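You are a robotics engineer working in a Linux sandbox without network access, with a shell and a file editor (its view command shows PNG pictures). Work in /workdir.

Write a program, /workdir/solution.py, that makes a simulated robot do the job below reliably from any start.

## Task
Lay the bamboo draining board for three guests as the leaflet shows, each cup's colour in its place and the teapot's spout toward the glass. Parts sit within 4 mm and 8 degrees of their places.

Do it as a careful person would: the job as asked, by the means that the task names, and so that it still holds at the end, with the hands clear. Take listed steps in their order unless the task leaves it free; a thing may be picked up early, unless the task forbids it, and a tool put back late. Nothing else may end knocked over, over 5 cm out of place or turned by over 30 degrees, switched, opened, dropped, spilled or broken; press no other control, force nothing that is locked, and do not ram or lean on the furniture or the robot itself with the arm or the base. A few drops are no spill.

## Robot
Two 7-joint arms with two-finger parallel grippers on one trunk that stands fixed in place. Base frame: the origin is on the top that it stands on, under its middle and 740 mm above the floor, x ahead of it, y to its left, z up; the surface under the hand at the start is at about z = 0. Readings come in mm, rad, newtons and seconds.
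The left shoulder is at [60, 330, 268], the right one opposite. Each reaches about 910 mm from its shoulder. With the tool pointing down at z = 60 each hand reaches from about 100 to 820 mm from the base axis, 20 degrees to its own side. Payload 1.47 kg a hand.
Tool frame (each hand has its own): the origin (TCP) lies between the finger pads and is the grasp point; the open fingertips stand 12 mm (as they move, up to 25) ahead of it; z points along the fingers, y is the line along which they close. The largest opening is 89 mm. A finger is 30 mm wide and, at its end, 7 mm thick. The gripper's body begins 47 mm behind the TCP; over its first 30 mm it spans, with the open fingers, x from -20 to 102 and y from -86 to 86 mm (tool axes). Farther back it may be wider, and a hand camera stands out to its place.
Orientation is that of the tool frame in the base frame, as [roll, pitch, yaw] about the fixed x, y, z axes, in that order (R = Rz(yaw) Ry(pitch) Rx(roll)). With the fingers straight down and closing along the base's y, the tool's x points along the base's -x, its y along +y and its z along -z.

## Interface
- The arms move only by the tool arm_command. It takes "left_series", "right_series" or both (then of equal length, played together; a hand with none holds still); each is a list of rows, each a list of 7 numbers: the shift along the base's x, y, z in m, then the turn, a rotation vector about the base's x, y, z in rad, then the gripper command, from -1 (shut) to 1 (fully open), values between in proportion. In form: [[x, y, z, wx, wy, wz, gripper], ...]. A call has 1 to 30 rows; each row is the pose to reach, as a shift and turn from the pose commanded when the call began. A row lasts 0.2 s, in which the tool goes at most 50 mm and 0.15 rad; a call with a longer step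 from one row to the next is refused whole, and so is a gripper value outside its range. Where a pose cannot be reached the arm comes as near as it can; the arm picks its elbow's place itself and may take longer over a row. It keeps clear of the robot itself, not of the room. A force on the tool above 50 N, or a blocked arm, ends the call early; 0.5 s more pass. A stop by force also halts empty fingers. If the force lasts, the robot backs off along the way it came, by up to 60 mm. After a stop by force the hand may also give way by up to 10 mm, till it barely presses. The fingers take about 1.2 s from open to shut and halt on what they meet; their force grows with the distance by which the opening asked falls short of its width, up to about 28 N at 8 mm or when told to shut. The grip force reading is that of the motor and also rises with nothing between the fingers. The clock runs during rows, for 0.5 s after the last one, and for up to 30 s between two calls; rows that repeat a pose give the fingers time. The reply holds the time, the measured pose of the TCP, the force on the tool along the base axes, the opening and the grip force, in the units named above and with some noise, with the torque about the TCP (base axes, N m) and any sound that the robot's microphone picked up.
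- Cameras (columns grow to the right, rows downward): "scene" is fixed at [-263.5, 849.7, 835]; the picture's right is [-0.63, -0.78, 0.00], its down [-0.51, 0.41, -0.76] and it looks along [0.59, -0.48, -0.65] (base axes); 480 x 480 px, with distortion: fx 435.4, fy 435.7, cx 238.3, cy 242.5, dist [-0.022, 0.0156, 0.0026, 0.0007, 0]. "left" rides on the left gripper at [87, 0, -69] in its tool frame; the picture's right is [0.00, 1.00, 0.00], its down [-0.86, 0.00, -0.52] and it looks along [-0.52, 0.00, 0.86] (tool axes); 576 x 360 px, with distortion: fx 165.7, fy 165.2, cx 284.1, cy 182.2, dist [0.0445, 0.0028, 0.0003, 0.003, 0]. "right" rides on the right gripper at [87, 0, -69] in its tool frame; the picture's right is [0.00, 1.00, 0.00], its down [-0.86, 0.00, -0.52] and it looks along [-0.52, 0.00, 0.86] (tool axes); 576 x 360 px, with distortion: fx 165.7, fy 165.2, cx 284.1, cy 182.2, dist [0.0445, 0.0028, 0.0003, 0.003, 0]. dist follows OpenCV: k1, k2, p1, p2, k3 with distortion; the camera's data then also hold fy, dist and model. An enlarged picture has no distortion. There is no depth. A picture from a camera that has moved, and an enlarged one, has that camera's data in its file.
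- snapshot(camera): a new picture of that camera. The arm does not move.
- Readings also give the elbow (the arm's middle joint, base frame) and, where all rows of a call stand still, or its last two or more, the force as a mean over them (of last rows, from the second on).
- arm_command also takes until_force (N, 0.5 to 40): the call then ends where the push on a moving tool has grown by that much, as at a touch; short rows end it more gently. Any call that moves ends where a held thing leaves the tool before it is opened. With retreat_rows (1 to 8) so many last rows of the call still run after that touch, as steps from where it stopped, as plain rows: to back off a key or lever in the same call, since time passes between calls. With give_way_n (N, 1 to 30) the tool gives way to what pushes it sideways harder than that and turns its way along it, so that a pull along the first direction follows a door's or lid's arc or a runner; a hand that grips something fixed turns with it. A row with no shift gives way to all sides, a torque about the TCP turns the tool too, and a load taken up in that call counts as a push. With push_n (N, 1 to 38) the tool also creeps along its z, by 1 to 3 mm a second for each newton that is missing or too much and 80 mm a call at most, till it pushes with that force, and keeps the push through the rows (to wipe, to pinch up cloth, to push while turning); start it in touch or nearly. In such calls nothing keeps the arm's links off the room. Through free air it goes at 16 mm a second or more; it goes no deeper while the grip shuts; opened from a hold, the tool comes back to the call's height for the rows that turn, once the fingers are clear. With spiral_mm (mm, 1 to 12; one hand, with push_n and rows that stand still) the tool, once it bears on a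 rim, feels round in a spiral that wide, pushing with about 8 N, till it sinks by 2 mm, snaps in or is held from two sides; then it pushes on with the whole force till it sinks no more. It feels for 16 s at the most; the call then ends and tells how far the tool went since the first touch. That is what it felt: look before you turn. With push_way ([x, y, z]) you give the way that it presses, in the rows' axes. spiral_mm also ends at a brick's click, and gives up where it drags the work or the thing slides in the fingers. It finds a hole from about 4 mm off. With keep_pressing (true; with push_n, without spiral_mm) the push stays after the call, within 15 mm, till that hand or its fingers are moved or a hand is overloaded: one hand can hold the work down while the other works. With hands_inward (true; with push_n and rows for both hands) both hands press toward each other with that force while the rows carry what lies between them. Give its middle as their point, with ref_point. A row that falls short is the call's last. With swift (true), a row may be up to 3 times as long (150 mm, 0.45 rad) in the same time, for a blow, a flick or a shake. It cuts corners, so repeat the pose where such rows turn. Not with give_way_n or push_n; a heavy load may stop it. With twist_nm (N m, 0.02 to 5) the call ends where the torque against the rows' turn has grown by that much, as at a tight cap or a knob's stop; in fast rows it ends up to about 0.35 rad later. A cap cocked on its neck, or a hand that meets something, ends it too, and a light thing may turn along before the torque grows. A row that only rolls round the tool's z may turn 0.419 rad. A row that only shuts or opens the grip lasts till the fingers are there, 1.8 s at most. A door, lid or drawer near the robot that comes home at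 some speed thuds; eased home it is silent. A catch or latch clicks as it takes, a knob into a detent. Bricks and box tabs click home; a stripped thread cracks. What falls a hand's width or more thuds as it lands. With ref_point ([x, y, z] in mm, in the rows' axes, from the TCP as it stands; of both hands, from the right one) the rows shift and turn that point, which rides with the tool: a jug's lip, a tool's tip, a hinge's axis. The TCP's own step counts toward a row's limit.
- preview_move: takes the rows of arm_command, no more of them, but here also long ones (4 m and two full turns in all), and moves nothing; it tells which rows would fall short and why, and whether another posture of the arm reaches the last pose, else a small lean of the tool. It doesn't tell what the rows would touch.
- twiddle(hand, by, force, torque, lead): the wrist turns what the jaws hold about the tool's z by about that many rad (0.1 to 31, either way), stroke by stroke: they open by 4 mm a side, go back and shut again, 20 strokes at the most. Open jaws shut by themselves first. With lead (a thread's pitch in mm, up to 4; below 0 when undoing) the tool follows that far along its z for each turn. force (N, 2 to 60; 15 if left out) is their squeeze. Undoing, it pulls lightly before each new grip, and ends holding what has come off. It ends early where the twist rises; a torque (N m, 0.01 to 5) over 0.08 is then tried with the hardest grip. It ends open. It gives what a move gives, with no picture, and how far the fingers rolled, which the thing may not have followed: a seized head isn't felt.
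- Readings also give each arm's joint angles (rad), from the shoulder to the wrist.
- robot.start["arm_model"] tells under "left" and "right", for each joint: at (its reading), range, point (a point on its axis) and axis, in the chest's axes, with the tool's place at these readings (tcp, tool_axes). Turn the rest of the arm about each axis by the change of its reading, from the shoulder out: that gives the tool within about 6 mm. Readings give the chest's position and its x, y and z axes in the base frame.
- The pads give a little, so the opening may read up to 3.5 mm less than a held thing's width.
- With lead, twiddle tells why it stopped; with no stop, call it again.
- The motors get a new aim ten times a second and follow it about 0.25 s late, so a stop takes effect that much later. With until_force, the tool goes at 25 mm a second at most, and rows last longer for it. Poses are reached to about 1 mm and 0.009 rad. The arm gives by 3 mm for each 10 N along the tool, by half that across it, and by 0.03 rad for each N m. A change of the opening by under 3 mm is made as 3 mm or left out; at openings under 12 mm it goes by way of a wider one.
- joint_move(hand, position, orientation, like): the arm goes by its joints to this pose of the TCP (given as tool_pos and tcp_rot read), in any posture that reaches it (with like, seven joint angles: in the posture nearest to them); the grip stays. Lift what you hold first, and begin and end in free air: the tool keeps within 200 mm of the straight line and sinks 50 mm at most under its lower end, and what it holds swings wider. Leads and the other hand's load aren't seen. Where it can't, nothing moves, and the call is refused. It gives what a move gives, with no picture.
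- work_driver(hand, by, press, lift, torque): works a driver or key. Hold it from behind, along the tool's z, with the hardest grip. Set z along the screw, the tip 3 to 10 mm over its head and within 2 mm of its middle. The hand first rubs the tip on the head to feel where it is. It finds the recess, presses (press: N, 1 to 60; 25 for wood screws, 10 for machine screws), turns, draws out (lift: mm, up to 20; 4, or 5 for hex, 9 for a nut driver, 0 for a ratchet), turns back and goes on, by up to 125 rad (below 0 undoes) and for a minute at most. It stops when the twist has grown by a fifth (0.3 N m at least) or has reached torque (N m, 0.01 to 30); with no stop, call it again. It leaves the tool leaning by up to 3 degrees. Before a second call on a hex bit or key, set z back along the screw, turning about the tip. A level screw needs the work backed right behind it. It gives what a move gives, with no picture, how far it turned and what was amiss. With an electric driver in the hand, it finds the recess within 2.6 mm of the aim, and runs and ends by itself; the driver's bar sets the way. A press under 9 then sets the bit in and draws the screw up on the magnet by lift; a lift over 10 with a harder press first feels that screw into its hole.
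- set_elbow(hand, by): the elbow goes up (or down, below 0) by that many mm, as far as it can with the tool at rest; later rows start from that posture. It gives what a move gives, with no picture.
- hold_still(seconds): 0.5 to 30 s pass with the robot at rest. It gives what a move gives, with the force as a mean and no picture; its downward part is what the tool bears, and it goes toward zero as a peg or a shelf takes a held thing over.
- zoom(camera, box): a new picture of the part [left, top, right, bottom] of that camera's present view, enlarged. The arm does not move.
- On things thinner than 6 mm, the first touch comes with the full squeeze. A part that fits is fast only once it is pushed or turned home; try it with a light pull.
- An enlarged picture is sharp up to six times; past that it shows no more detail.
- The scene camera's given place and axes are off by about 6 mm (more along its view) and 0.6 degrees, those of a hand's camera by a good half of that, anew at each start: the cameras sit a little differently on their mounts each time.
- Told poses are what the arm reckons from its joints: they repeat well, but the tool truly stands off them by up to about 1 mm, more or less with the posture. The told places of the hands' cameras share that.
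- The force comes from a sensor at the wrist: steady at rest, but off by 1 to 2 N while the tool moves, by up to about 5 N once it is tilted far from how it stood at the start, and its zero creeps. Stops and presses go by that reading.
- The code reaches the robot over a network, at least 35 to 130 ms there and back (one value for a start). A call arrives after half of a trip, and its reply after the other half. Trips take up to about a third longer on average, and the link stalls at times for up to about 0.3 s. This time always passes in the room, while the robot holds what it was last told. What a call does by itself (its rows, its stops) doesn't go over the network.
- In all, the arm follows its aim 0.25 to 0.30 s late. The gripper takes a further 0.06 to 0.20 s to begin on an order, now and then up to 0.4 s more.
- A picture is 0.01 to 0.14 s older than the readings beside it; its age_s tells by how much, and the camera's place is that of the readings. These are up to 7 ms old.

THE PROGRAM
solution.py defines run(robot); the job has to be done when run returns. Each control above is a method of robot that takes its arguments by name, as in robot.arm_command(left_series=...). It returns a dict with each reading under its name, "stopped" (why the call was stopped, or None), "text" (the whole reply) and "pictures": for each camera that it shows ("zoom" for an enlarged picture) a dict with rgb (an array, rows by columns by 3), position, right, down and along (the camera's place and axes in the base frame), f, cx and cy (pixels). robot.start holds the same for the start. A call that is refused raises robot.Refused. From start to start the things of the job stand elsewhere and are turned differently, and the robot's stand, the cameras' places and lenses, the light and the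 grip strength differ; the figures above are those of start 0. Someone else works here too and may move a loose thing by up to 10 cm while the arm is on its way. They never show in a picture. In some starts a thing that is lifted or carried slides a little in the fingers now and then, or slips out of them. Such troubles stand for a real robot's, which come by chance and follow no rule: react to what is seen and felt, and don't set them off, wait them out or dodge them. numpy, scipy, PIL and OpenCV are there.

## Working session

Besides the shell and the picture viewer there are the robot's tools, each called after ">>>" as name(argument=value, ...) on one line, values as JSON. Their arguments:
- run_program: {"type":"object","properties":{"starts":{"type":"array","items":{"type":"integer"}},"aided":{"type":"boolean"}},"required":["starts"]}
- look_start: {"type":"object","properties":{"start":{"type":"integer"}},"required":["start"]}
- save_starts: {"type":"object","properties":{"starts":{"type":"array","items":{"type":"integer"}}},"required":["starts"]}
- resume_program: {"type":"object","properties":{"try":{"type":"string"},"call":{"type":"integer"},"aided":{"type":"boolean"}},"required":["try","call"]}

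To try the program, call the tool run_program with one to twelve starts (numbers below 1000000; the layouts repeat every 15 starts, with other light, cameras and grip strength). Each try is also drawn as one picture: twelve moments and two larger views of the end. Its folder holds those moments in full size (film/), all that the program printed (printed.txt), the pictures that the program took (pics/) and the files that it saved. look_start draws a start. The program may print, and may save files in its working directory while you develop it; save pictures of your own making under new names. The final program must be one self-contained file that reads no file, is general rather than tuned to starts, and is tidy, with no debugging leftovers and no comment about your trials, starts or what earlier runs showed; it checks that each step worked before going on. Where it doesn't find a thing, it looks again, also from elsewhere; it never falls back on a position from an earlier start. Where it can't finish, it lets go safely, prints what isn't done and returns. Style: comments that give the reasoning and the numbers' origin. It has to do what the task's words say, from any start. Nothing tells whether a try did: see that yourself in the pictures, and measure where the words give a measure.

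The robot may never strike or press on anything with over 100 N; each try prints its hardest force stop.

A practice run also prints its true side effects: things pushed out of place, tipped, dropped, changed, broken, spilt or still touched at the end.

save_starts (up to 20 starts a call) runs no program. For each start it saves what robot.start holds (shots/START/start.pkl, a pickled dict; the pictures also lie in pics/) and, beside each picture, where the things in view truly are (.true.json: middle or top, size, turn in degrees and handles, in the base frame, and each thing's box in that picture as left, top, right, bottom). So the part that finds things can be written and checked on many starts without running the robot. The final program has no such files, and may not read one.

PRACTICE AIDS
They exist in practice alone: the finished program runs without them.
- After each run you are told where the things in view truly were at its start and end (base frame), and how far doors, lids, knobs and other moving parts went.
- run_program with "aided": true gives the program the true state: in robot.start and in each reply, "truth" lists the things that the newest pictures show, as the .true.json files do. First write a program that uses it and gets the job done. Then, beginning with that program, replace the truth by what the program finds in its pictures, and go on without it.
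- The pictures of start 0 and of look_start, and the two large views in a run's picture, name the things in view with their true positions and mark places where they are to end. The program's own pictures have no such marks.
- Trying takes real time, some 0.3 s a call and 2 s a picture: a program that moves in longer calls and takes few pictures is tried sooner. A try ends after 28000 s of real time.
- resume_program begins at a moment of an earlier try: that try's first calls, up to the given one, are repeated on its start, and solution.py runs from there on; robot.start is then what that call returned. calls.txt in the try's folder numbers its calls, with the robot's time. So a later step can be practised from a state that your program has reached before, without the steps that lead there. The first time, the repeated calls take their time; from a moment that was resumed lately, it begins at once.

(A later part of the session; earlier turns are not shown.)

```bash
cd /workdir; ls; ls src dev; wc -l src/*.py; cat build.sh
```

```text
bak
build.sh
dev
lg.sh
log.txt
mont.py
pics
runs
shots
solution.py
src
start0
tab.py
dev:
b1.py
cam.py
ed.py
f1.py
f2.py
f3.py
fin.py
fitdev.py
h1.py
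h10.py
h11.py
h12.py
h13.py
h2.py
h3.py
h4.py
h5.py
h6.py
h7.py
h8.py
h9.py
hooks.py
j1.py
j2.py
j3.py
j4.py
j5.py
j6.py
kin.py
l1.py
m1.py
m2.py
m3.py
m4.py
m5.py
m6.py
p1.py
p2.py
p3.py
p5.py
p6.py
pk.py
s1.py
s2.py
s3.py
s4.py
s5.py
s6.py
s7.py
st.py
v1.py
v9.py
x1.py
x10.py
x11.py
x12.py
x2.py
x3.py
x4.py
x5.py
x6.py
x7.py
x8.py
x9.py
x_base.py

src:
10_geometry.py
20_shapes.py
30_vision.py
40_arm.py
50_scene.py
60_planner.py
70_job.py
  104 src/10_geometry.py
  204 src/20_shapes.py
  322 src/30_vision.py
  215 src/40_arm.py
  271 src/50_scene.py
  265 src/60_planner.py
  526 src/70_job.py
 1907 total
#!/bin/sh
# build.sh        -> dev build with logging;  build.sh final -> clean build
cd /workdir
if [ "$1" = final ]; then cat src/*.py | grep -v '#D$' > solution.py; else cat src/*.py dev/hooks.py $1 > solution.py; fi
python3 -c "import ast;ast.parse(open('solution.py').read())"
```

```bash
cd /workdir; cat src/10_geometry.py src/20_shapes.py
```

```text
import copy
import itertools
from collections import Counter
from dataclasses import dataclass
from functools import cache, cached_property

import cv2
import numpy as np
from scipy import fft, ndimage
from scipy.spatial import Delaunay
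from scipy.spatial.transform import Rotation

# ---------------------------------------------------------------------------
# Geometry.  Lengths are in mm, angles in rad, poses are 4 x 4 matrices.
# ---------------------------------------------------------------------------

UP = np.array([0.0, 0.0, 1.0])


def pose_of(position=(0, 0, 0), turn=(0, 0, 0)):
    pose = np.eye(4)
    pose[:3, :3] = Rotation.from_rotvec(turn).as_matrix()
    pose[:3, 3] = position
    return pose


def upright(x, y, z=0.0, yaw=0.0):
    return pose_of((x, y, z), (0, 0, yaw))


def raised(pose, by):
    return upright(0, 0, by) @ pose


def apply(pose, points):
    return np.asarray(points, float) @ pose[:3, :3].T + pose[:3, 3]


def inverse(pose):
    return np.linalg.inv(pose)


def nudged(pose, step):
    """The pose shifted by step[:3] and turned about its own origin by step[3:]."""
    moved = pose_of(pose[:3, 3] + step[:3], step[3:])
    moved[:3, :3] = moved[:3, :3] @ pose[:3, :3]
    return moved


def yaw_of(pose):
    return np.arctan2(pose[1, 0], pose[0, 0])


def tilt_of(pose):
    return np.arccos(np.clip(pose[2, 2], -1, 1))


def levelled(pose):
    return upright(*pose[:3, 3], yaw_of(pose))


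def apart(a, b):
    """Distance between two poses as seen from above."""
    return np.hypot(*(a[:2, 3] - b[:2, 3]))


def wrap(angle, period=2 * np.pi):
    return (angle + period / 2) % period - period / 2


def corners(box):
    """The eight corners of a box given as (x0, x1, y0, y1, z0, z1)."""
    return np.array(list(itertools.product(box[0:2], box[2:4], box[4:6])), float)


# An outline is an array with one row for each edge point: its place, its
# tangent, and +1 / -1 / 0 for a brighter left side / right side / either.

def circle(radius, z, centre=(0, 0), bright=0, spacing=2.0):
    angle = np.linspace(0, 2 * np.pi, max(16, int(2 * np.pi * radius / spacing)), endpoint=False)
    cos, sin, one = np.cos(angle), np.sin(angle), np.ones_like(angle)
    return np.c_[centre[0] + radius * cos, centre[1] + radius * sin, z * one, -sin, cos, 0 * one, bright * one]


def segment(start, end, bright=0, spacing=2.0):
    start, end = np.array(start, float), np.array(end, float)
    length = np.linalg.norm(end - start)
    count = max(1, int(length / spacing))
    points = start + np.outer((np.arange(count) + 0.5) / count, end - start)
    return np.c_[points, np.tile((end - start) / length, (count, 1)), np.full(count, bright)]


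def polygon(ends, bright=0, spacing=2.0):
    return np.vstack([segment(a, b, bright, spacing) for a, b in zip(ends, ends[1:] + ends[:1])])


def rectangle(length, width, z, centre=(0, 0), bright=0, spacing=2.0):
    return polygon([(centre[0] + i * length / 2, centre[1] + j * width / 2, z)
                    for i, j in ((-1, -1), (1, -1), (1, 1), (-1, 1))], bright, spacing)


def carried(pose, outline):
    return np.c_[apply(pose, outline[:, :3]), outline[:, 3:6] @ pose[:3, :3].T, outline[:, 6]]



# ---------------------------------------------------------------------------
# The things of the job.  Their sizes are measured from close pictures; each
# has its origin in the middle of its foot, and z up.
# ---------------------------------------------------------------------------

@dataclass(eq=False)
class Shape:
    edges: np.ndarray        # its sharp edges
    body: list               # blocks that enclose it: (x, y, half length, half width, rounding, top, slant toward y)
    width: float = 0.0       # between the pads, as the gripper reads it
    tips: float = 0.0        # how high over its foot the fingertips go
    period: float = 0.0      # the turn after which it looks the same; 0 if it is round
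    grain: float = 1.0       # of the grid on which it is searched for
    skirt: np.ndarray = None  # edges at the foot of a wall, which show only from their right side
    tubes: np.ndarray = None  # an outline of centre lines, with a radius in the last column
    skin: np.ndarray = None  # points all over a rounded body, where its edges alone would tell too little
    plan: np.ndarray = None  # the level outline that is searched for; by default the edges level with the first
    # Of a part that has fallen over: what it is after a quarter turn of its x upward, and that shape's pose in
    # this one; and for that turn, where the pads go (x, z) and how the tool leans.
    righted: "Shape" = None
    stands: np.ndarray = None
    slant: tuple = None

    def __post_init__(self):
        if self.plan is None:
            self.plan = self.edges[self.edges[:, 2] == self.edges[:1, 2]]

    @property
    def height(self):
        return max(block[5] for block in self.body)

    @property
    def radius(self):
        return max(np.hypot(abs(x) + length, abs(y) + width) + rounding for x, y, length, width, rounding, *_ in self.body)

    @cached_property
    def hulls(self):
        """For each block, points round its bottom and its top."""
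        ring = circle(1.0, 0.0)[:, :2] @ pose_of(turn=(0, 0, 0.01))[:2, :2]
        return [np.array([(u, v + slant * z, z) for u, v in (x, y) + np.sign(ring) * (length, width) + rounding * ring
                          for z in (0, top)]) for x, y, length, width, rounding, top, slant in self.body]

    def with_silhouette(self, outline, pose, eye):
        """This outline less what the rounded body hides, and that body's own outline against what lies behind it."""
        sight = apply(pose, self.skin) - eye
        middle = sight.mean(axis=0)
        axes = Rotation.align_vectors([UP], [middle])[0].as_matrix()

        def flat(rays):
            return (np.linalg.norm(middle) * (rays @ axes[:2].T) / (rays @ axes[2])[:, None]).astype(np.float32)

        ring = sight[cv2.convexHull(flat(sight), returnPoints=False)[:, 0]]
        ring = np.vstack([ring, ring[0]])
        way = np.r_[0, np.cumsum(np.linalg.norm(np.diff(flat(ring), axis=0), axis=1))]
        points = np.array([np.interp(np.arange(0, way[-1], 1.0), way, column) for column in ring.T]).T
        rays = points / np.linalg.norm(points, axis=1, keepdims=True)
        along = np.roll(rays, -1, axis=0) - np.roll(rays, 1, axis=0)
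        along /= np.linalg.norm(along, axis=1, keepdims=True)
        edges = outline[:, :3] - eye
        hidden = ((edges - middle) @ middle > 0) & (Delaunay(flat(ring)).find_simplex(flat(edges)) >= 0)
        return np.vstack([outline[~hidden], np.c_[eye + points, along, np.zeros(len(points))]])

    def turned_like(self, pose, other):
        """Of the poses in which it looks the same, the one that is turned most nearly like the other."""
        turn = yaw_of(inverse(pose) @ other)
        return pose @ upright(0, 0, 0, turn - wrap(turn, self.period) if self.period else turn)

    def tube_outline(self, pose, eye):
        """Round tubes have no edges; their sides lie square to the line of sight."""
        lines = carried(pose, self.tubes)
        side = np.cross(lines[:, 3:6], lines[:, :3] - eye)
        side *= lines[:, 6:] / np.linalg.norm(side, axis=1, keepdims=True)
        outline = np.vstack([np.c_[lines[:, :3] + sign * side, lines[:, 3:6], np.zeros(len(lines))] for sign in (-1, 1)])
        # Behind the belly they are hidden, and before it they are clay on clay.
        sight = outline[:, :3] - eye
        miss = np.linalg.norm(np.cross(sight, apply(pose, BELLY) - eye), axis=1) / np.linalg.norm(sight, axis=1)
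        return outline[miss > self.width / 2 + 3]

    def outline_from(self, pose, eye):
        outlines = [carried(pose, self.edges)]
        if self.skirt is not None:
            skirt = carried(pose, self.skirt)
            sight = eye - skirt[:, :3]
            facing = (np.cross(skirt[:, 3:6], pose[:3, 2]) * sight).sum(axis=1) / np.linalg.norm(sight, axis=1)
            outlines.append(skirt[facing > 0.15])
        if self.tubes is not None:
            outlines.append(self.tube_outline(pose, eye))
        return np.vstack(outlines) if self.skin is None else self.with_silhouette(np.vstack(outlines), pose, eye)


def drum(radius, top, x=0.0, y=0.0):
    return x, y, 0.0, 0.0, radius, top, 0.0


def slab(length, width, top, x=0.0, y=0.0, slant=0.0):
    return x, y, length / 2, width / 2, 0.0, top, slant


def rim(outer, inner, z):
    return np.vstack([circle(outer, z, spacing=1.5), circle(inner, z, spacing=1.5)])


def turned(profile):
    """Points on a round body whose outside runs through these (radius, z)."""
    return np.vstack([circle(radius, z)[:, :3] for radius, z in profile])


def on_its_side(shape, side, tilt):
    """A round part as it lies, tilted so far: the origin is under its middle, and x points to its mouth.

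    In the slanted grip the pads' lower corners lie 19 mm under their middles, and once the part
    stands the camera comes down to 39 mm under the TCP, so the pads go 38 mm up the part.
    """
    stands = pose_of(turn=(0, tilt, 0)) @ pose_of((0, 0, -shape.height / 2))
    stands = raised(stands, -apply(stands, turned(side))[:, 2].min())
    skin = apply(stands, turned(side))
    x, _, z = apply(stands, (0, 0, 38))
    ends = [(z - shape.height / 2, sign * radius, shape.width / 2) for sign in (1, -1) for radius, z in side[::sign]]
    return Shape(carried(stands, shape.edges), [slab(2 * abs(skin[:, 0]).max(), shape.width, skin[:, 2].max())],
                 width=shape.width, tips=shape.width / 2 - 12, period=2 * np.pi, grain=shape.width / 14,
                 skin=skin, plan=polygon(ends), righted=shape, stands=stands, slant=(x, max(z, 23), -np.pi / 4))


def tube(joints):
    """A centre line through these (x, z, radius) in the teapot's middle plane."""
    return np.vstack([np.c_[line[:, :6], np.linspace(a[2], b[2], len(line))]
                      for a, b in zip(joints, joints[1:])
                      for line in [segment((a[0], 0, a[1]), (b[0], 0, b[1]), spacing=1.5)]])


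BOARD_TOP, POCKET_FLOOR = 35.0, 29.0
BELLY = (0, 0, 28)
JAR_SIDE = [(22.4, 0), (23.4, 10), (25.8, 34), (25.4, 46), (20.6, 58), (19.1, 72.5)]
GLASS_SIDE = [(20.3, 0), (22.4, 2), (25.2, 6), (26.6, 10), (28, 18), (28.9, 27), (28, 46), (26.9, 66)]
AROMA_CUP_SIDE = [(12, 0), (14, 6), (15.4, 14), (16.2, 22), (16.5, 50)]
SPOUT = [(30, 19, 6.0), (41, 26, 5.0), (46, 39, 3.9), (52, 47, 3.2)]
HANDLE = [(-40 + 12 * np.cos(angle), 29 + 12 * np.sin(angle), 2.8) for angle in np.radians(np.arange(45, 316, 15))]

# The board's x runs to the robot's right and its y away from the robot.  Its
# top is brighter than the table and than the pockets, which tells the pockets'
# rims from their floors' edges.  The drain slots are too narrow to measure by.
BOARD = Shape(np.vstack([rectangle(360, 220, BOARD_TOP, bright=1, spacing=3)]
                        + [circle(radius, BOARD_TOP, (x, 48), -1) for x, radius in ((-118, 25.2), (0, 30.2), (118, 22.2))]
                        + [rectangle(102.4, 54.4, BOARD_TOP, (x, -66), -1, 3) for x in (-113, 0, 113)]),
              [slab(360, 220, BOARD_TOP)], period=2 * np.pi, grain=3.0)

# The leaflet is an A3 sheet that leans back on a stand; its origin is the middle of its lower edge.
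SHEET = [(-210, 0, 0), (210, 0, 0), (210, 134, 265), (-210, 134, 265)]
LEAFLET = Shape(polygon(SHEET, 1, 4), [slab(420, 196, 265, y=97, slant=134 / 265)], period=2 * np.pi, grain=3.0)

# The fingertips stop short of whatever the part is to stand in, and the pads cover its widest place.
JAR = Shape(circle(19.1, 72.5, spacing=1.0), [drum(26, 60), drum(20, 73)], width=50, tips=25,
            skirt=np.vstack([circle(18, 61, bright=1, spacing=0.5), circle(20.1, 61, spacing=1.0), circle(22.4, 0, spacing=1.0)]))
REST = Shape(rim(29, 20.2, 18), [drum(29, 18)], width=58, tips=8)
GLASS = Shape(rim(26.9, 23.8, 66), [drum(29, 66)], width=58, tips=18, skin=turned(GLASS_SIDE))
TEAPOT = Shape(rim(19.9, 16.8, 50), [drum(29, 50), slab(112, 12, 50)], width=58, tips=15, period=2 * np.pi,
               tubes=np.vstack([tube(SPOUT), tube(HANDLE)]))
LID = Shape(np.vstack([circle(21, 8.8, spacing=1.0), circle(4, 28.9, spacing=1.0)]), [drum(21, 16), drum(7.5, 29)],
            width=14.5, tips=18, skirt=circle(21, 7, spacing=1.0),
            skin=turned([(5.6, 17), (7, 20), (7.1, 24.5), (4, 28.9)]))
SIEVE = Shape(rim(29.4, 26.3, 26), [drum(29.5, 26)], width=59, tips=18.5)
HOLLOWS = Shape(np.vstack([circle(13.6, 17, (-26, 0)), circle(13.6, 17, (26, 0))]), [])
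COASTER = Shape(np.vstack([rectangle(99.3, 51.3, 17), HOLLOWS.edges]), [slab(100, 52, 17)],
                width=52, tips=8, period=np.pi, grain=1.5)
AROMA_CUP = Shape(rim(16.5, 13.4, 50), [drum(16.5, 50)], width=33, tips=26)
TASTING_CUP = Shape(rim(24.5, 21.4, 31), [drum(24.5, 31)], width=49, tips=18)

# A coaster that slips may land on its face.  It is turned back in two quarter turns, held 20 mm from
# one end, and stands on the other in between; the camera is on the lower side only while it stands.
ON_END = Shape(rectangle(16.3, 51.3, 100), [slab(17, 52, 100)], width=52, tips=60, period=2 * np.pi, grain=1.5,
               skin=corners((-8.5, 8.5, -26, 26, 0, 100)),
               righted=COASTER, stands=pose_of((-8.5, 0, 50), (0, np.pi / 2, 0)), slant=(13.5, 80, np.pi / 4))
UPTURNED = Shape(rectangle(99.3, 51.3, 17), COASTER.body, width=52, tips=8, period=np.pi, grain=1.5,
                 righted=ON_END, stands=pose_of((-50, 0, 8.5), (0, np.pi / 2, 0)), slant=(30, 22, -np.pi / 4))

# What is taller than its foot is wide may tip over, and then rests on the stretch of its side under its weight.
LYING = {JAR: on_its_side(JAR, JAR_SIDE, 1.6), GLASS: on_its_side(GLASS, GLASS_SIDE, 1.53),
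         AROMA_CUP: on_its_side(AROMA_CUP, AROMA_CUP_SIDE, 1.55)}

# The robot's own stand: both arms' columns, and the camera pole with its drum and plate.
STAND = Shape(np.zeros((0, 7)), [drum(62, 340, 60, 330), drum(62, 340, 60, -330), drum(52, 75, -5),
                                 slab(202, 60, 112, -29), drum(25, 900, -10)])
# The table is 1400 by 850 mm, with the board near its middle and a wall at its left end.
TABLE_HALF, TABLE_FRONT = 690.0, 760.0
WALL = Shape(np.zeros((0, 7)), [slab(3000, 100, 2000, y=50)])

# The guests' colours from the left, as log(green / red) and log(blue / green) inside a cup.
# A colour cast moves these by up to 0.2, under half of the way from one to another.
TINTS = {"green": (0.4, -0.38), "white": (0.0, -0.1), "blue": (0.58, 0.63)}

# The leaflet's steps in their order: the part, its shape, what it stands on,
# its foot's place on that, and how deep it sinks in there.  The teapot's x is
# its spout, and the glass lies toward the board's +x.
STEPS = ([("leaf jar", JAR, "board", (-118, 48, POCKET_FLOOR), 6),
          ("pot rest", REST, "board", (0, 48, POCKET_FLOOR), 6),
          ("glass", GLASS, "board", (118, 48, POCKET_FLOOR), 6),
          ("teapot", TEAPOT, "pot rest", (0, 0, 13), 5),
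          ("sieve", SIEVE, "glass", (0, 0, 50.2), 16),
          ("lid", LID, "teapot", (0, 0, 42.6), 7)]
         + [(f"{guest} cups' coaster", COASTER, "board", (113 * (k - 1), -66, POCKET_FLOOR), 6) for k, guest in enumerate(TINTS)]
         + [(f"{guest} aroma cup", AROMA_CUP, f"{guest} cups' coaster", (-26, 0, 12.1), 5) for guest in TINTS]
         + [(f"{guest} tasting cup", TASTING_CUP, f"{guest} cups' coaster", (26, 0, 12.1), 5) for guest in TINTS])
```

```bash
cd /workdir; cat src/30_vision.py src/40_arm.py
```

```text
# ---------------------------------------------------------------------------
# Seeing.  Everything is found by its edges: they hold under any light.
# ---------------------------------------------------------------------------

def camera_pose(picture):
    axes = np.array([picture["right"], picture["down"], picture["along"]]).T
    return pose_of(picture["position"], Rotation.from_matrix(axes).as_rotvec())


def slopes(image, blur):
    smooth = cv2.GaussianBlur(image, (0, 0), blur)
    return cv2.Sobel(smooth, cv2.CV_32F, 1, 0, scale=1 / 8), cv2.Sobel(smooth, cv2.CV_32F, 0, 1, scale=1 / 8)


def faint_slope(squares):
    """The slope at which an edge counts half.  Most pixels show plain surfaces, so the median is the grain's."""
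    return 0.5 + 2.5 * np.sqrt(np.median(squares))


class View:
    """An enlarged (and so undistorted) picture of a hand camera."""

    def __init__(self, picture, tool, opening, mount):
        self.rgb = picture["rgb"]
        self.tool, self.told = tool, camera_pose(picture)
        self.camera = self.told @ mount
        self.f, self.centre = picture["f"], np.array([picture["cx"], picture["cy"]])
        gx, gy = slopes(self.rgb.astype(np.float32), 1.0)
        self.faint = faint_slope((gx ** 2 + gy ** 2).sum(axis=2))
        self.free = np.zeros(self.rgb.shape[:2], np.uint8)
        self.free[3:-3, 3:-3] = 1
        for box in finger_boxes(opening) + HAND_BOXES[:1]:
            self.hide(self.free, apply(tool, corners(box)))

    @property
    def eye(self):
        return self.camera[:3, 3]

    def project(self, points):
        """Pixels and depths of points of the base frame."""
        local = (points - self.eye) @ self.camera[:3, :3]
        depth = local[..., 2]
        return self.centre + self.f * local[..., :2] / np.maximum(depth, 1e-3)[..., None], depth

    def hide(self, mask, points):
        """Clear the part of the mask that the hull of these points covers."""
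        pixels, depth = self.project(points)
        if (depth > 5).sum() > 2:
            hull = cv2.convexHull(np.round(pixels[depth > 5]).astype(np.int32))
            cv2.fillConvexPoly(mask, hull, 0)
            cv2.polylines(mask, [hull], True, 0, 7)

    def behind(self, hulls):
        """The same view, less what the given bodies hide."""
        other = copy.copy(self)
        other.free = self.free.copy()
        for hull in hulls:
            other.hide(other.free, hull)
        return other

    def within(self, frame):
        """The same view, for points that are given in another frame."""
        other = copy.copy(self)
        other.camera = inverse(frame) @ self.camera
        return other

    def shows(self, points):
        pixels, depth = self.project(points)
        height, width = self.free.shape
        column = np.clip(np.round(pixels[..., 0]), 0, width - 1).astype(int)
        row = np.clip(np.round(pixels[..., 1]), 0, height - 1).astype(int)
        return (depth > 10) & (self.free[row, column] > 0)

    def across(self, outline, offsets):
        """The colour slopes across and along an outline, at these pixel offsets to its side."""
        pixels = self.project(outline[:, :3])[0]
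        along = self.project(outline[:, :3] + 0.1 * outline[:, 3:6])[0] - pixels
        along /= np.linalg.norm(along, axis=1, keepdims=True) + 1e-12
        left = np.c_[along[:, 1], -along[:, 0]]
        spots = (pixels[:, None] + offsets[None, :, None] * left[:, None]).astype(np.float32)
        # The slopes are worked out afresh for just this patch, since a survey holds a hundred pictures at once.
        x0, y0 = np.maximum(spots.min(axis=(0, 1)) - 5, 0).astype(int).tolist()
        x1, y1 = (spots.max(axis=(0, 1)) + 7).astype(int)
        gx, gy = (cv2.remap(g, spots[..., 0] - x0, spots[..., 1] - y0, cv2.INTER_LINEAR)
                  for g in slopes(self.rgb[y0:y1, x0:x1].astype(np.float32), 1.0))
        return (gx * left[:, None, :1] + gy * left[:, None, 1:],
                gx * along[:, None, :1] + gy * along[:, None, 1:], left)

    def probe(self, outline, reach):
        """For each edge point in sight, the picture's nearest edge within reach (mm).

        Gives the points, how their pixels move across the edge as they move,
        the pixel offsets to the edges found, and weights.
        """
        outline = outline[self.shows(outline[:, :3])]
        if len(outline) == 0:
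            return np.zeros((0, 3)), np.zeros((0, 3)), np.zeros(0), np.zeros(0)
        pixels, depth = self.project(outline[:, :3])
        span = np.clip(reach * self.f / depth, 1.5, 60)
        offsets = np.arange(-np.ceil(span.max()) - 1, np.ceil(span.max()) + 2)
        slope, _, left = self.across(outline, offsets)
        size = np.linalg.norm(slope, axis=2)
        inner = size[:, 1:-1]
        peak = (inner >= size[:, :-2]) & (inner > size[:, 2:]) & (np.abs(offsets[1:-1]) <= span[:, None])
        peak &= slope[:, 1:-1].sum(axis=2) * outline[:, 6:] >= 0
        best = (inner * peak * np.exp(-(offsets[1:-1] / span[:, None]) ** 2)).argmax(axis=1)
        rows = np.arange(len(outline))
        before, at, after = (size[rows, best + k] for k in range(3))
        found = peak[rows, best]
        offset = offsets[best + 1] + found * 0.5 * (before - after) / np.minimum(before - 2 * at + after, -1e-9)
        ray = (pixels - self.centre) / self.f
        rate = (self.f / depth)[:, None] * np.c_[left, -(left * ray).sum(axis=1)] @ self.camera[:3, :3].T
        return outline[:, :3], rate, offset * found, found * at ** 2 / (at ** 2 + self.faint ** 2)

    def agreement(self, outline):
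        """For each edge point in sight: near 1 on an edge of its direction, near 0 by chance."""
        outline = outline[self.shows(outline[:, :3])]
        if len(outline) == 0:
            return np.zeros(0)
        across, along, _ = self.across(outline, np.array([-0.5, 0.0, 0.5]))
        across, along = (across ** 2).sum(axis=(1, 2)), (along ** 2).sum(axis=(1, 2))
        return (across - along) / (across + along + 3 * self.faint ** 2)

    def from_above(self, grid):
        """The edges on a level grid of points, and how much this picture counts at each.

        An edge is a complex number of up to unit size at twice its normal's
        angle, which makes it the same whichever side is the brighter.
        """
        step = grid[0, 1, 0] - grid[0, 0, 0]
        pixels, depth = self.project(grid)
        rise = self.eye[2] - grid[0, 0, 2]
        # Pixels to a grid step, in the direction that perspective shortens most.
        detail = step * self.f * rise / np.maximum(depth * np.linalg.norm(grid - self.eye, axis=2), 1)
        weight = ndimage.minimum_filter(self.shows(grid), 5) * np.clip(1.4 * detail - 0.4, 0, 1)
        if not weight.any():
            return 0.0, 0.0
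        image = cv2.GaussianBlur(self.rgb.astype(np.float32), (0, 0), 0.4 * np.median(detail[weight > 0]))
        gx, gy = slopes(cv2.remap(image, pixels.astype(np.float32), None, cv2.INTER_LINEAR), 0.7)
        squares = (gx ** 2 + gy ** 2).sum(axis=2)
        return weight * ((gx + 1j * gy) ** 2).sum(axis=2) / (squares + faint_slope(squares[weight > 0]) ** 2), weight


def edge_map(views, grid):
    """The mean of the pictures' edges on a level grid.  Only edges at that height agree between pictures."""
    total, weights = np.zeros(grid.shape[:2], np.complex64), np.full(grid.shape[:2], 0.3)
    for view in views:
        shown = ndimage.binary_dilation(view.shows(grid[::12, ::12]))
        if shown.any():
            part = tuple(slice(12 * cut.start, 12 * cut.stop) for cut in ndimage.find_objects(shown.astype(int))[0])
            edges, weight = view.from_above(grid[part])
            total[part] += edges
            weights[part] += weight
    return total / weights.astype(np.float32)


def search(shape, views, area, count, floor=0.0, yaws=None):
    """The likeliest poses of a shape that stands upright on a floor, within an area (x0, x1, y0, y1)."""
    step, edges = shape.grain, shape.plan
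    reach = np.hypot(edges[:, 0], edges[:, 1]).max()
    margin = int(reach / step) + 4
    xs, ys = (low + step * (np.arange(fft.next_fast_len(int((high - low) / step) + 2 * margin + 1)) - margin)
              for low, high in (area[:2], area[2:]))
    grid = np.stack(np.broadcast_arrays(xs, ys[:, None], floor + edges[0, 2]), axis=2)
    spectrum = fft.fft2(edge_map(views, grid))
    if yaws is None:
        # In turns that move the farthest edge by two grid steps; a teapot's rim is round like a cup's.
        yaws = np.arange(0, shape.period, 2 * step / reach) if shape.period and shape.tubes is None else [0.0]
    best, best_yaw = np.full(spectrum.shape, -1.0), np.zeros(spectrum.shape)
    for yaw in yaws:
        turned = carried(upright(0, 0, 0, yaw), edges)
        columns, rows = np.round(turned[:, :2] / step).astype(int).T
        template = np.zeros_like(spectrum)
        np.add.at(template, (rows, columns), -(turned[:, 3] + 1j * turned[:, 4]) ** 2)
        score = fft.ifft2(spectrum * fft.fft2(template).conj()).real
        best_yaw[score > best] = yaw
        best = np.maximum(best, score)
    best[(ys < area[2]) | (ys > area[3])] = -1
    best[:, (xs < area[0]) | (xs > area[1])] = -1
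    peaks = np.argwhere((best == ndimage.maximum_filter(best, 21)) & (best > 0.05 * len(edges)))
    return [upright(xs[column], ys[row], floor, best_yaw[row, column])
            for row, column in sorted(peaks, key=lambda peak: -best[tuple(peak)])[:count]]


def robust_step(jacobian, offset, weight, spread, so_far, scale):
    """One Gauss-Newton step that disregards offsets well over scale (pixels).

    spread tells how far each unknown is likely to lie from its first guess,
    and so_far how far it has gone already.
    """
    step, trust = np.zeros(len(spread)), weight
    for _ in range(6):
        weighted = jacobian.T * trust
        step = np.linalg.solve(weighted @ jacobian + np.diag(1 / spread ** 2),
                               weighted @ offset - so_far / spread ** 2)
        trust = weight / (1 + ((offset - jacobian @ step) / scale) ** 2) ** 2
    return step


def rigid_jacobian(points, rate, origin):
    return np.c_[rate, np.cross(points - origin, rate)]


def fit(shape, pose, views, spread, reaches=(2.5, 1.5, 1.0, 0.6)):
    """The pose, near the given one, at which a shape's edges lie on those of the pictures."""
    spread, so_far = np.maximum(spread * (1, 1, 1, 1, 1, shape.period > 0), 1e-6), np.zeros(6)
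    for reach in reaches if views else ():
        points, rate, offset, weight = (np.concatenate(column) for column in zip(
            *(view.probe(shape.outline_from(pose, view.eye), reach) for view in views)))
        if weight.sum() < 5:
            break
        scale = np.maximum(0.6, 0.4 * reach * np.linalg.norm(rate, axis=1))
        step = robust_step(rigid_jacobian(points, rate, pose[:3, 3]), offset, weight, spread, so_far, scale)
        pose, so_far = nudged(pose, step), so_far + step
    return pose


def support(shape, pose, views):
    """How well the pictures bear a pose out (0 to 1), and how much of the shape they show (1: all, once)."""
    outlines = [shape.outline_from(pose, view.eye) for view in views]
    values = np.concatenate([view.agreement(outline) for view, outline in zip(views, outlines)])
    return (values.mean() if len(values) else 0.0), len(values) / len(outlines[0])


def showing(shape, pose, views):
    return [view for view in views if view.shows(apply(pose, shape.plan[::4, :3])).any()]


def spout_turned(shape, pose, views):
    """The teapot's pose turned so that its spout and handle lie on those of the pictures."""
    def score(turned):
        values = np.concatenate([view.agreement(shape.tube_outline(turned, view.eye)) for view in views])
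        return values.sum() / (len(values) + 30)
    return max((pose @ upright(0, 0, 0, yaw) for yaw in np.radians(np.arange(0, 360, 2))), key=score)


# How far a fit may go along and about x, y and z: on its floor, at any height, or tipped as well.
FLAT = np.array([3, 3, 0, 0, 0, 0.05])
UPRIGHT = np.array([3, 3, 3, 0, 0, 0.05])
ASKEW = np.array([3, 3, 3, 0.1, 0.1, 0.05])


def best_fit(shape, guesses, views, freedom, reaches=(2.5, 1.5, 1.0, 0.6)):
    """The best pose that a fit reaches from these guesses, its support, and how much of it shows."""
    best = None, 0.0, 0.0
    for guess in guesses if views else []:
        if shape.tubes is not None:
            guess = spout_turned(shape, fit(shape, guess, views, freedom, reaches), views)
        pose = shape.turned_like(fit(shape, guess, views, freedom, reaches), guess)
        score, seen = support(shape, pose, views)
        if best[0] is None or score > best[1]:
            best = pose, score, seen
    return best


def refit_lying(shape, pose, views):
    """A fit to a part on its side easily takes one end for the other, or a shoulder for an end: try the neighbouring poses."""
    steps = [upright(*step) for step in ((0, 0, 0, np.pi), (10, 0), (-10, 0), (0, 5), (0, -5), (0, 0, 0, 0.3), (0, 0, 0, -0.3))]
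    best, tries = (pose, 0.0), [pose, pose @ steps[0]]
    while True:
        other = best_fit(shape, [fit(shape, guess, views, 3 * FLAT, (8, 5, 3)) for guess in tries], views, ASKEW)
        if other[1] < best[1] + 0.03:
            return best[0]
        best, tries = other, [upright(*other[0][:2, 3], pose[2, 3], yaw_of(other[0])) @ step for step in steps]


def tipped_ways(shape, pose, eye):
    """Guesses that look alike from this eye, for a part that leans on its seat's edge or has slid in the fingers.

    A rim is 3 mm wide, so a fit from farther off than 2 mm would take one of its edges for the other.
    """
    top = pose_of((0, 0, shape.edges[0, 2]))
    sight = eye - (pose @ top)[:3, 3]
    return [nudged(pose @ top, (*(sight * rise / sight[2]), *turn, 0)) @ inverse(top) for rise in (-8, -4, 0, 4, 8)
            for turn in ((0, 0), (0.15, 0), (-0.15, 0), (0, 0.15), (0, -0.15))]


def slid_ways(pose):
    """Guesses for a part that has sunk between the pads, or has been pushed up between them."""
    return [raised(pose, rise) for rise in range(-27, 21, 3)]


def swivelled_ways(pose, tool, opening):
    """Guesses for a part that has turned between the pads, about their middles or their corners."""
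    hinges = [tool @ pose_of((x, 0, fingertip(opening) - 6)) for x in (-10, 0, 10)]
    return [hinge @ pose_of(turn=(0, angle, 0)) @ inverse(hinge) @ pose for hinge in hinges for angle in np.arange(-1.5, 1.6, 0.15)]


def tint_inside(shape, pose, views):
    """A cup's colour as in TINTS.  Its rim often glares white, its inside does not."""
    points = apply(pose, np.vstack([circle(share * shape.width / 2, shape.height)[:, :3] for share in (0.2, 0.4, 0.6)]))
    colours = np.vstack([view.rgb[rows, columns] for view in views
                         for columns, rows in [np.round(view.project(points[view.shows(points)])[0]).astype(int).T]])
    colours = colours[colours.max(axis=1) < 250]
    return np.median(np.diff(np.log(colours + 10.0)), axis=0) if len(colours) else np.array(TINTS["white"])


def fit_mount(board, pose, views):
    """How a hand camera truly sits on its mount, from views of the board with the wrist turned.

    The board lies level at a known height, which gives the camera's height and
    tilt; that it must not seem to move as the wrist turns gives the rest.
    """
    # The mount is said to be off by some 4 mm and 0.35 degrees.
    spread = np.array([50, 50, 1e-6, 1e-6, 1e-6, 0.1, 4, 4, 5, 0.007, 0.007, 0.007])
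    mount, so_far = np.eye(4), np.zeros(12)
    for reach in (12, 8, 6, 4, 3, 2, 1.5, 1, 0.7):
        blocks = []
        for view in views:
            view.camera = view.told @ mount
            points, rate, offset, weight = view.probe(board.outline_from(pose, view.eye), reach)
            of_camera = -rigid_jacobian(points, rate, view.eye) @ np.kron(np.eye(2), view.told[:3, :3])
            blocks.append((np.c_[rigid_jacobian(points, rate, pose[:3, 3]), of_camera], offset, weight))
        jacobian, offset, weight = (np.concatenate(column) for column in zip(*blocks))
        scale = np.maximum(0.6, 0.4 * reach * np.linalg.norm(jacobian[:, :3], axis=1))
        step = robust_step(jacobian, offset, weight, spread, so_far, scale)
        pose, mount, so_far = nudged(pose, step[:6]), nudged(mount, step[6:]), so_far + step
    for view in views:
        view.camera = view.told @ mount
    return mount, pose



# ---------------------------------------------------------------------------
# The arms.
# ---------------------------------------------------------------------------

FULL_OPENING = 88.9
# From robot.start["arm_model"]: the links, and where the wrist's centre lies from the TCP.
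UPPER_ARM, FOREARM, WRIST_BACK, WRIST_ASIDE = 297.7, 351.2, 247.0, 76.0
ARM_SPAN = (140.0, 644.0)  # shoulder to wrist: its 134 to 649 mm less a margin
MAX_AZIMUTH = 1.15         # farther round, a raised arm comes near the trunk, the other arm or the wall
MAX_TWIST = 2.9            # the last joint ends at 3.05
LINK_RADIUS = 65.0


class Trouble(Exception):
    """A step did not work.  The job goes on from what is seen next."""


class OutOfReach(Trouble):
    pass


class NoRoom(Trouble):
    pass


def fingertip(opening):
    """How far the fingertips stand ahead of the TCP.

    They swing on 55 mm links: 12 mm when wide open, 25 mm when nearly shut.
    """
    return np.sqrt(55 ** 2 - ((opening - 17) / 2) ** 2) - 29.6


def finger_boxes(opening):
    """Both fingers with their linkage, as boxes in the tool frame (from side views)."""
    inner, tip = opening / 2, fingertip(opening)
    one = [(-15, 15, inner, inner + 7, tip - 12, tip),
           (-15, 15, inner, inner + 15, tip - 42, tip - 12),
           (-13, 13, inner - 2, inner + 22, tip - 56, tip - 42),
           (-10, 10, inner - 8, inner + 36, tip - 68, tip - 54),
           (-10, 10, inner - 8, 57 + opening / 3, tip - 90, tip - 66)]
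    return one + [(x0, x1, -y1, -y0, z0, z1) for x0, x1, y0, y1, z0, z1 in one]


# The gripper's body in two steps, the block on its back, the camera, its bracket and the wrist.
HAND_BOXES = [(-26, 26, -52, 52, -85, -47), (-38, 38, -52, 52, -180, -85), (-57, -33, -17, 17, -127, -85),
              (66, 102, -22, 22, -90, -47), (38, 90, -12, 12, -135, -75), (-48, 48, -48, 48, -300, -180)]


@cache
def hand_points(opening):
    """Points at most 14 mm apart all over the hand, in the tool frame."""
    points = []
    for box in finger_boxes(opening) + HAND_BOXES:
        low, high = np.array(box[::2]), np.array(box[1::2])
        grid = np.array(list(itertools.product(*(np.linspace(a, b, int((b - a) / 14) + 2) for a, b in zip(low, high)))))
        points.append(grid[((grid == low) | (grid == high)).any(axis=1)])
    return np.vstack(points)


def tool_pose(position, heading, lean=0.0):
    """The tool pointing down, its camera looking along heading.

    lean tips it about the line along which the fingers close, so the pads stay
    upright; above 0 it brings the camera's side down.
    """
    return upright(*position, heading) @ pose_of(turn=(0, np.pi - lean, 0))


class Arm:
    """One arm with its gripper and camera.

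    A stance is (radius, azimuth, height, twist, lean) about the arm's own
    column; twist is 0 with the camera on the far side.  With the elbow on top
    each of these is close to one joint's work, so a move by the joints passes
    through blends of the two stances.
    """

    def __init__(self, robot, side):
        self.robot, self.side = robot, side
        self.outward = 1 if side == "left" else -1
        start = robot.start
        self.shoulder = np.array(start["arm_model"][side]["point"][0]) + start["chest position"]
        self.lens = start["pictures"][side]
        self.mount = np.eye(4)
        self.read(start)
        self.aim, self.asked = self.pose, self.opening
        self.camera_on_tool = inverse(self.pose) @ camera_pose(self.lens)

    def read(self, reply):
        self.pose = pose_of(reply[self.side + "_tool_pos"],
                            Rotation.from_euler("xyz", reply[self.side + "_tcp_rot"]).as_rotvec())
        self.opening = reply[self.side + "_grip_width"]
        self.stopped = reply["stopped"]
        self.time, self.reply = reply["time_s"], reply  #D

    @property
    def is_empty(self):
        """Fingers with nothing between them reach the opening that they are asked for."""
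        return self.opening < self.asked + 1 or "left the tool" in (self.stopped or "")

    def stance_of(self, tool):
        x, y = tool[:2, 3] - self.shoulder[:2]
        azimuth = np.arctan2(y, x)
        twist = wrap(np.arctan2(-tool[0, 1], tool[1, 1]) - azimuth - np.pi)
        return np.array([np.hypot(x, y), azimuth, tool[2, 3], twist, np.arctan2(-tool[2, 0], -tool[2, 2])])

    def tool_at(self, stance):
        radius, azimuth, height, twist, lean = stance
        x, y = self.shoulder[:2] + radius * np.array([np.cos(azimuth), np.sin(azimuth)])
        return tool_pose((x, y, height), azimuth + np.pi + twist, lean)

    def stretch(self, x, y):
        """How far a point lies off where this arm works most easily: 400 mm out, and ahead rather than aside."""
        radius, azimuth, *_ = self.stance_of(tool_pose((x, y, 0), 0))
        return abs(radius - 400) + radius * max(0, abs(azimuth) - MAX_AZIMUTH) * 2

    def wrist_at(self, tool):
        behind = apply(tool, (0, 0, -WRIST_BACK))
        home = (self.shoulder - behind) * (1, 1, 0)
        home -= tool[:3, 2] * (home @ tool[:3, 2])
        return behind + WRIST_ASIDE * home / np.linalg.norm(home)

    def slack(self, tool):
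        """How far the wrist is inside its reach at this pose; below 0 if it is outside."""
        span = np.linalg.norm(self.wrist_at(tool) - self.shoulder)
        return min(span - ARM_SPAN[0], ARM_SPAN[1] - span)

    def link_points(self, tool):
        """The elbow and the forearm's middle, for a pose within reach."""
        wrist = self.wrist_at(tool)
        span = np.linalg.norm(wrist - self.shoulder)
        ahead = (wrist - self.shoulder) / span
        outward = (tool[:3, 3] - self.shoulder) * (1, 1, 0)
        over = np.cross(np.cross(outward, UP), ahead)
        along = (span ** 2 + UPPER_ARM ** 2 - FOREARM ** 2) / (2 * span)
        elbow = self.shoulder + along * ahead + np.sqrt(UPPER_ARM ** 2 - along ** 2) * over / np.linalg.norm(over)
        return np.array([elbow, (elbow + wrist) / 2])

    def bend(self, tool):
        """The angle between the forearm and the tool.  Near 0 two joints line up, and the robot may find no way."""
        elbow, middle = self.link_points(tool)
        return np.arccos(np.clip(tool[:3, 2] @ (middle - elbow) / (FOREARM / 2), -1, 1))

    def go(self, tool, control, **arguments):
        """Have this control of the robot bring the tool to a pose; tells whether it got there."""
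        try:
            self.read(control(**arguments))
        except self.robot.Refused:
            raise OutOfReach(f"the {self.side} arm finds no way") from None
        # Poses are reached to about 1 mm; after a stop or a shortfall the robot counts from where it is.
        arrived = self.stopped is None and np.linalg.norm(self.pose[:3, 3] - tool[:3, 3]) < 4
        self.aim = tool if arrived else self.pose
        return arrived

    def swing(self, tool):
        """Go by the joints, to the posture with the elbow on top: rows would let it drift sideways."""
        _, azimuth, _, twist, _ = self.stance_of(tool)
        # The right arm is the left one's mirror image, so its joints count the other way.
        like = [-self.outward * azimuth, 0.0, 0.0, 2.0, 0.0, 1.2, self.outward * twist]
        if not self.go(tool, self.robot.joint_move, hand=self.side, position=tool[:3, 3].tolist(),
                       orientation=Rotation.from_matrix(tool[:3, :3]).as_euler("xyz").tolist(),
                       like=[float(angle) for angle in like]):
            raise Trouble(f"the {self.side} arm stopped on its way")

    def rows(self, tool, step):
        """A straight way to this pose, in rows of at most step (mm) and 0.1 rad."""
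        shift = tool[:3, 3] - self.aim[:3, 3]
        turn = Rotation.from_matrix(tool[:3, :3] @ self.aim[:3, :3].T).as_rotvec()
        count = min(30, 1 + int(max(np.linalg.norm(shift) / step, np.linalg.norm(turn) / 0.1)))
        grip = float(np.clip(2 * self.asked / FULL_OPENING - 1, -1, 1))
        return {self.side + "_series": [[*(shift * k / count / 1000).tolist(), *(turn * k / count).tolist(), grip]
                                        for k in range(1, count + 1)]}

    def reaches(self, tool):
        return "every row is in reach" in self.robot.preview_move(**self.rows(tool, 45))["text"]

    def slide(self, tool, step=40.0, **options):
        """Go straight to a pose; tells whether the hand got there."""
        return self.go(tool, self.robot.arm_command, **self.rows(tool, step), **options)

    def grip(self, opening):
        self.asked = opening
        if abs(opening - self.opening) > 1:
            self.slide(self.aim)

    def zoom(self, box):
        picture = self.robot.zoom(camera=self.side, box=[int(round(side)) for side in box])["pictures"]["zoom"]
        return View(picture, self.pose, self.opening, self.mount)

    def look_wide(self, times):
        """The picture's upper two thirds (the hand fills the rest), in parts enlarged so many times."""
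        height, width = np.array(self.lens["rgb"].shape[:2]) / times
        return [self.zoom([column * width, row * height, (column + 1) * width, (row + 1) * height])
                for row in range(int(np.ceil(times * 2 / 3))) for column in range(times)]

    def look_at(self, points):
        """A list of one picture, enlarged just enough to hold these points; empty if they are out of sight."""
        local = apply(inverse(self.pose @ self.camera_on_tool @ self.mount), points)
        local = local[local[:, 2] > 10]
        if len(local) == 0:
            return []
        ray = np.clip(local[:, :2] / local[:, 2:], -2, 2)
        ray *= 1 + self.lens["dist"][0] * (ray ** 2).sum(axis=1, keepdims=True)
        pixels = ray * self.lens["f"] + (self.lens["cx"], self.lens["cy"])
        size = np.array(self.lens["rgb"].shape[1::-1], float)
        # The gripper's body fills the lowest sixth of the picture.
        low, high = np.maximum(pixels.min(axis=0), 0), np.minimum(pixels.max(axis=0), size * (1, 5 / 6))
        if (high - low).min() < 3:
            return []
        half = size / 2 * max(1 / 6, *((high - low) / size))
        middle = np.clip((low + high) / 2, half, size - half)
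        return [self.zoom([*(middle - half), *(middle + half)])]
```

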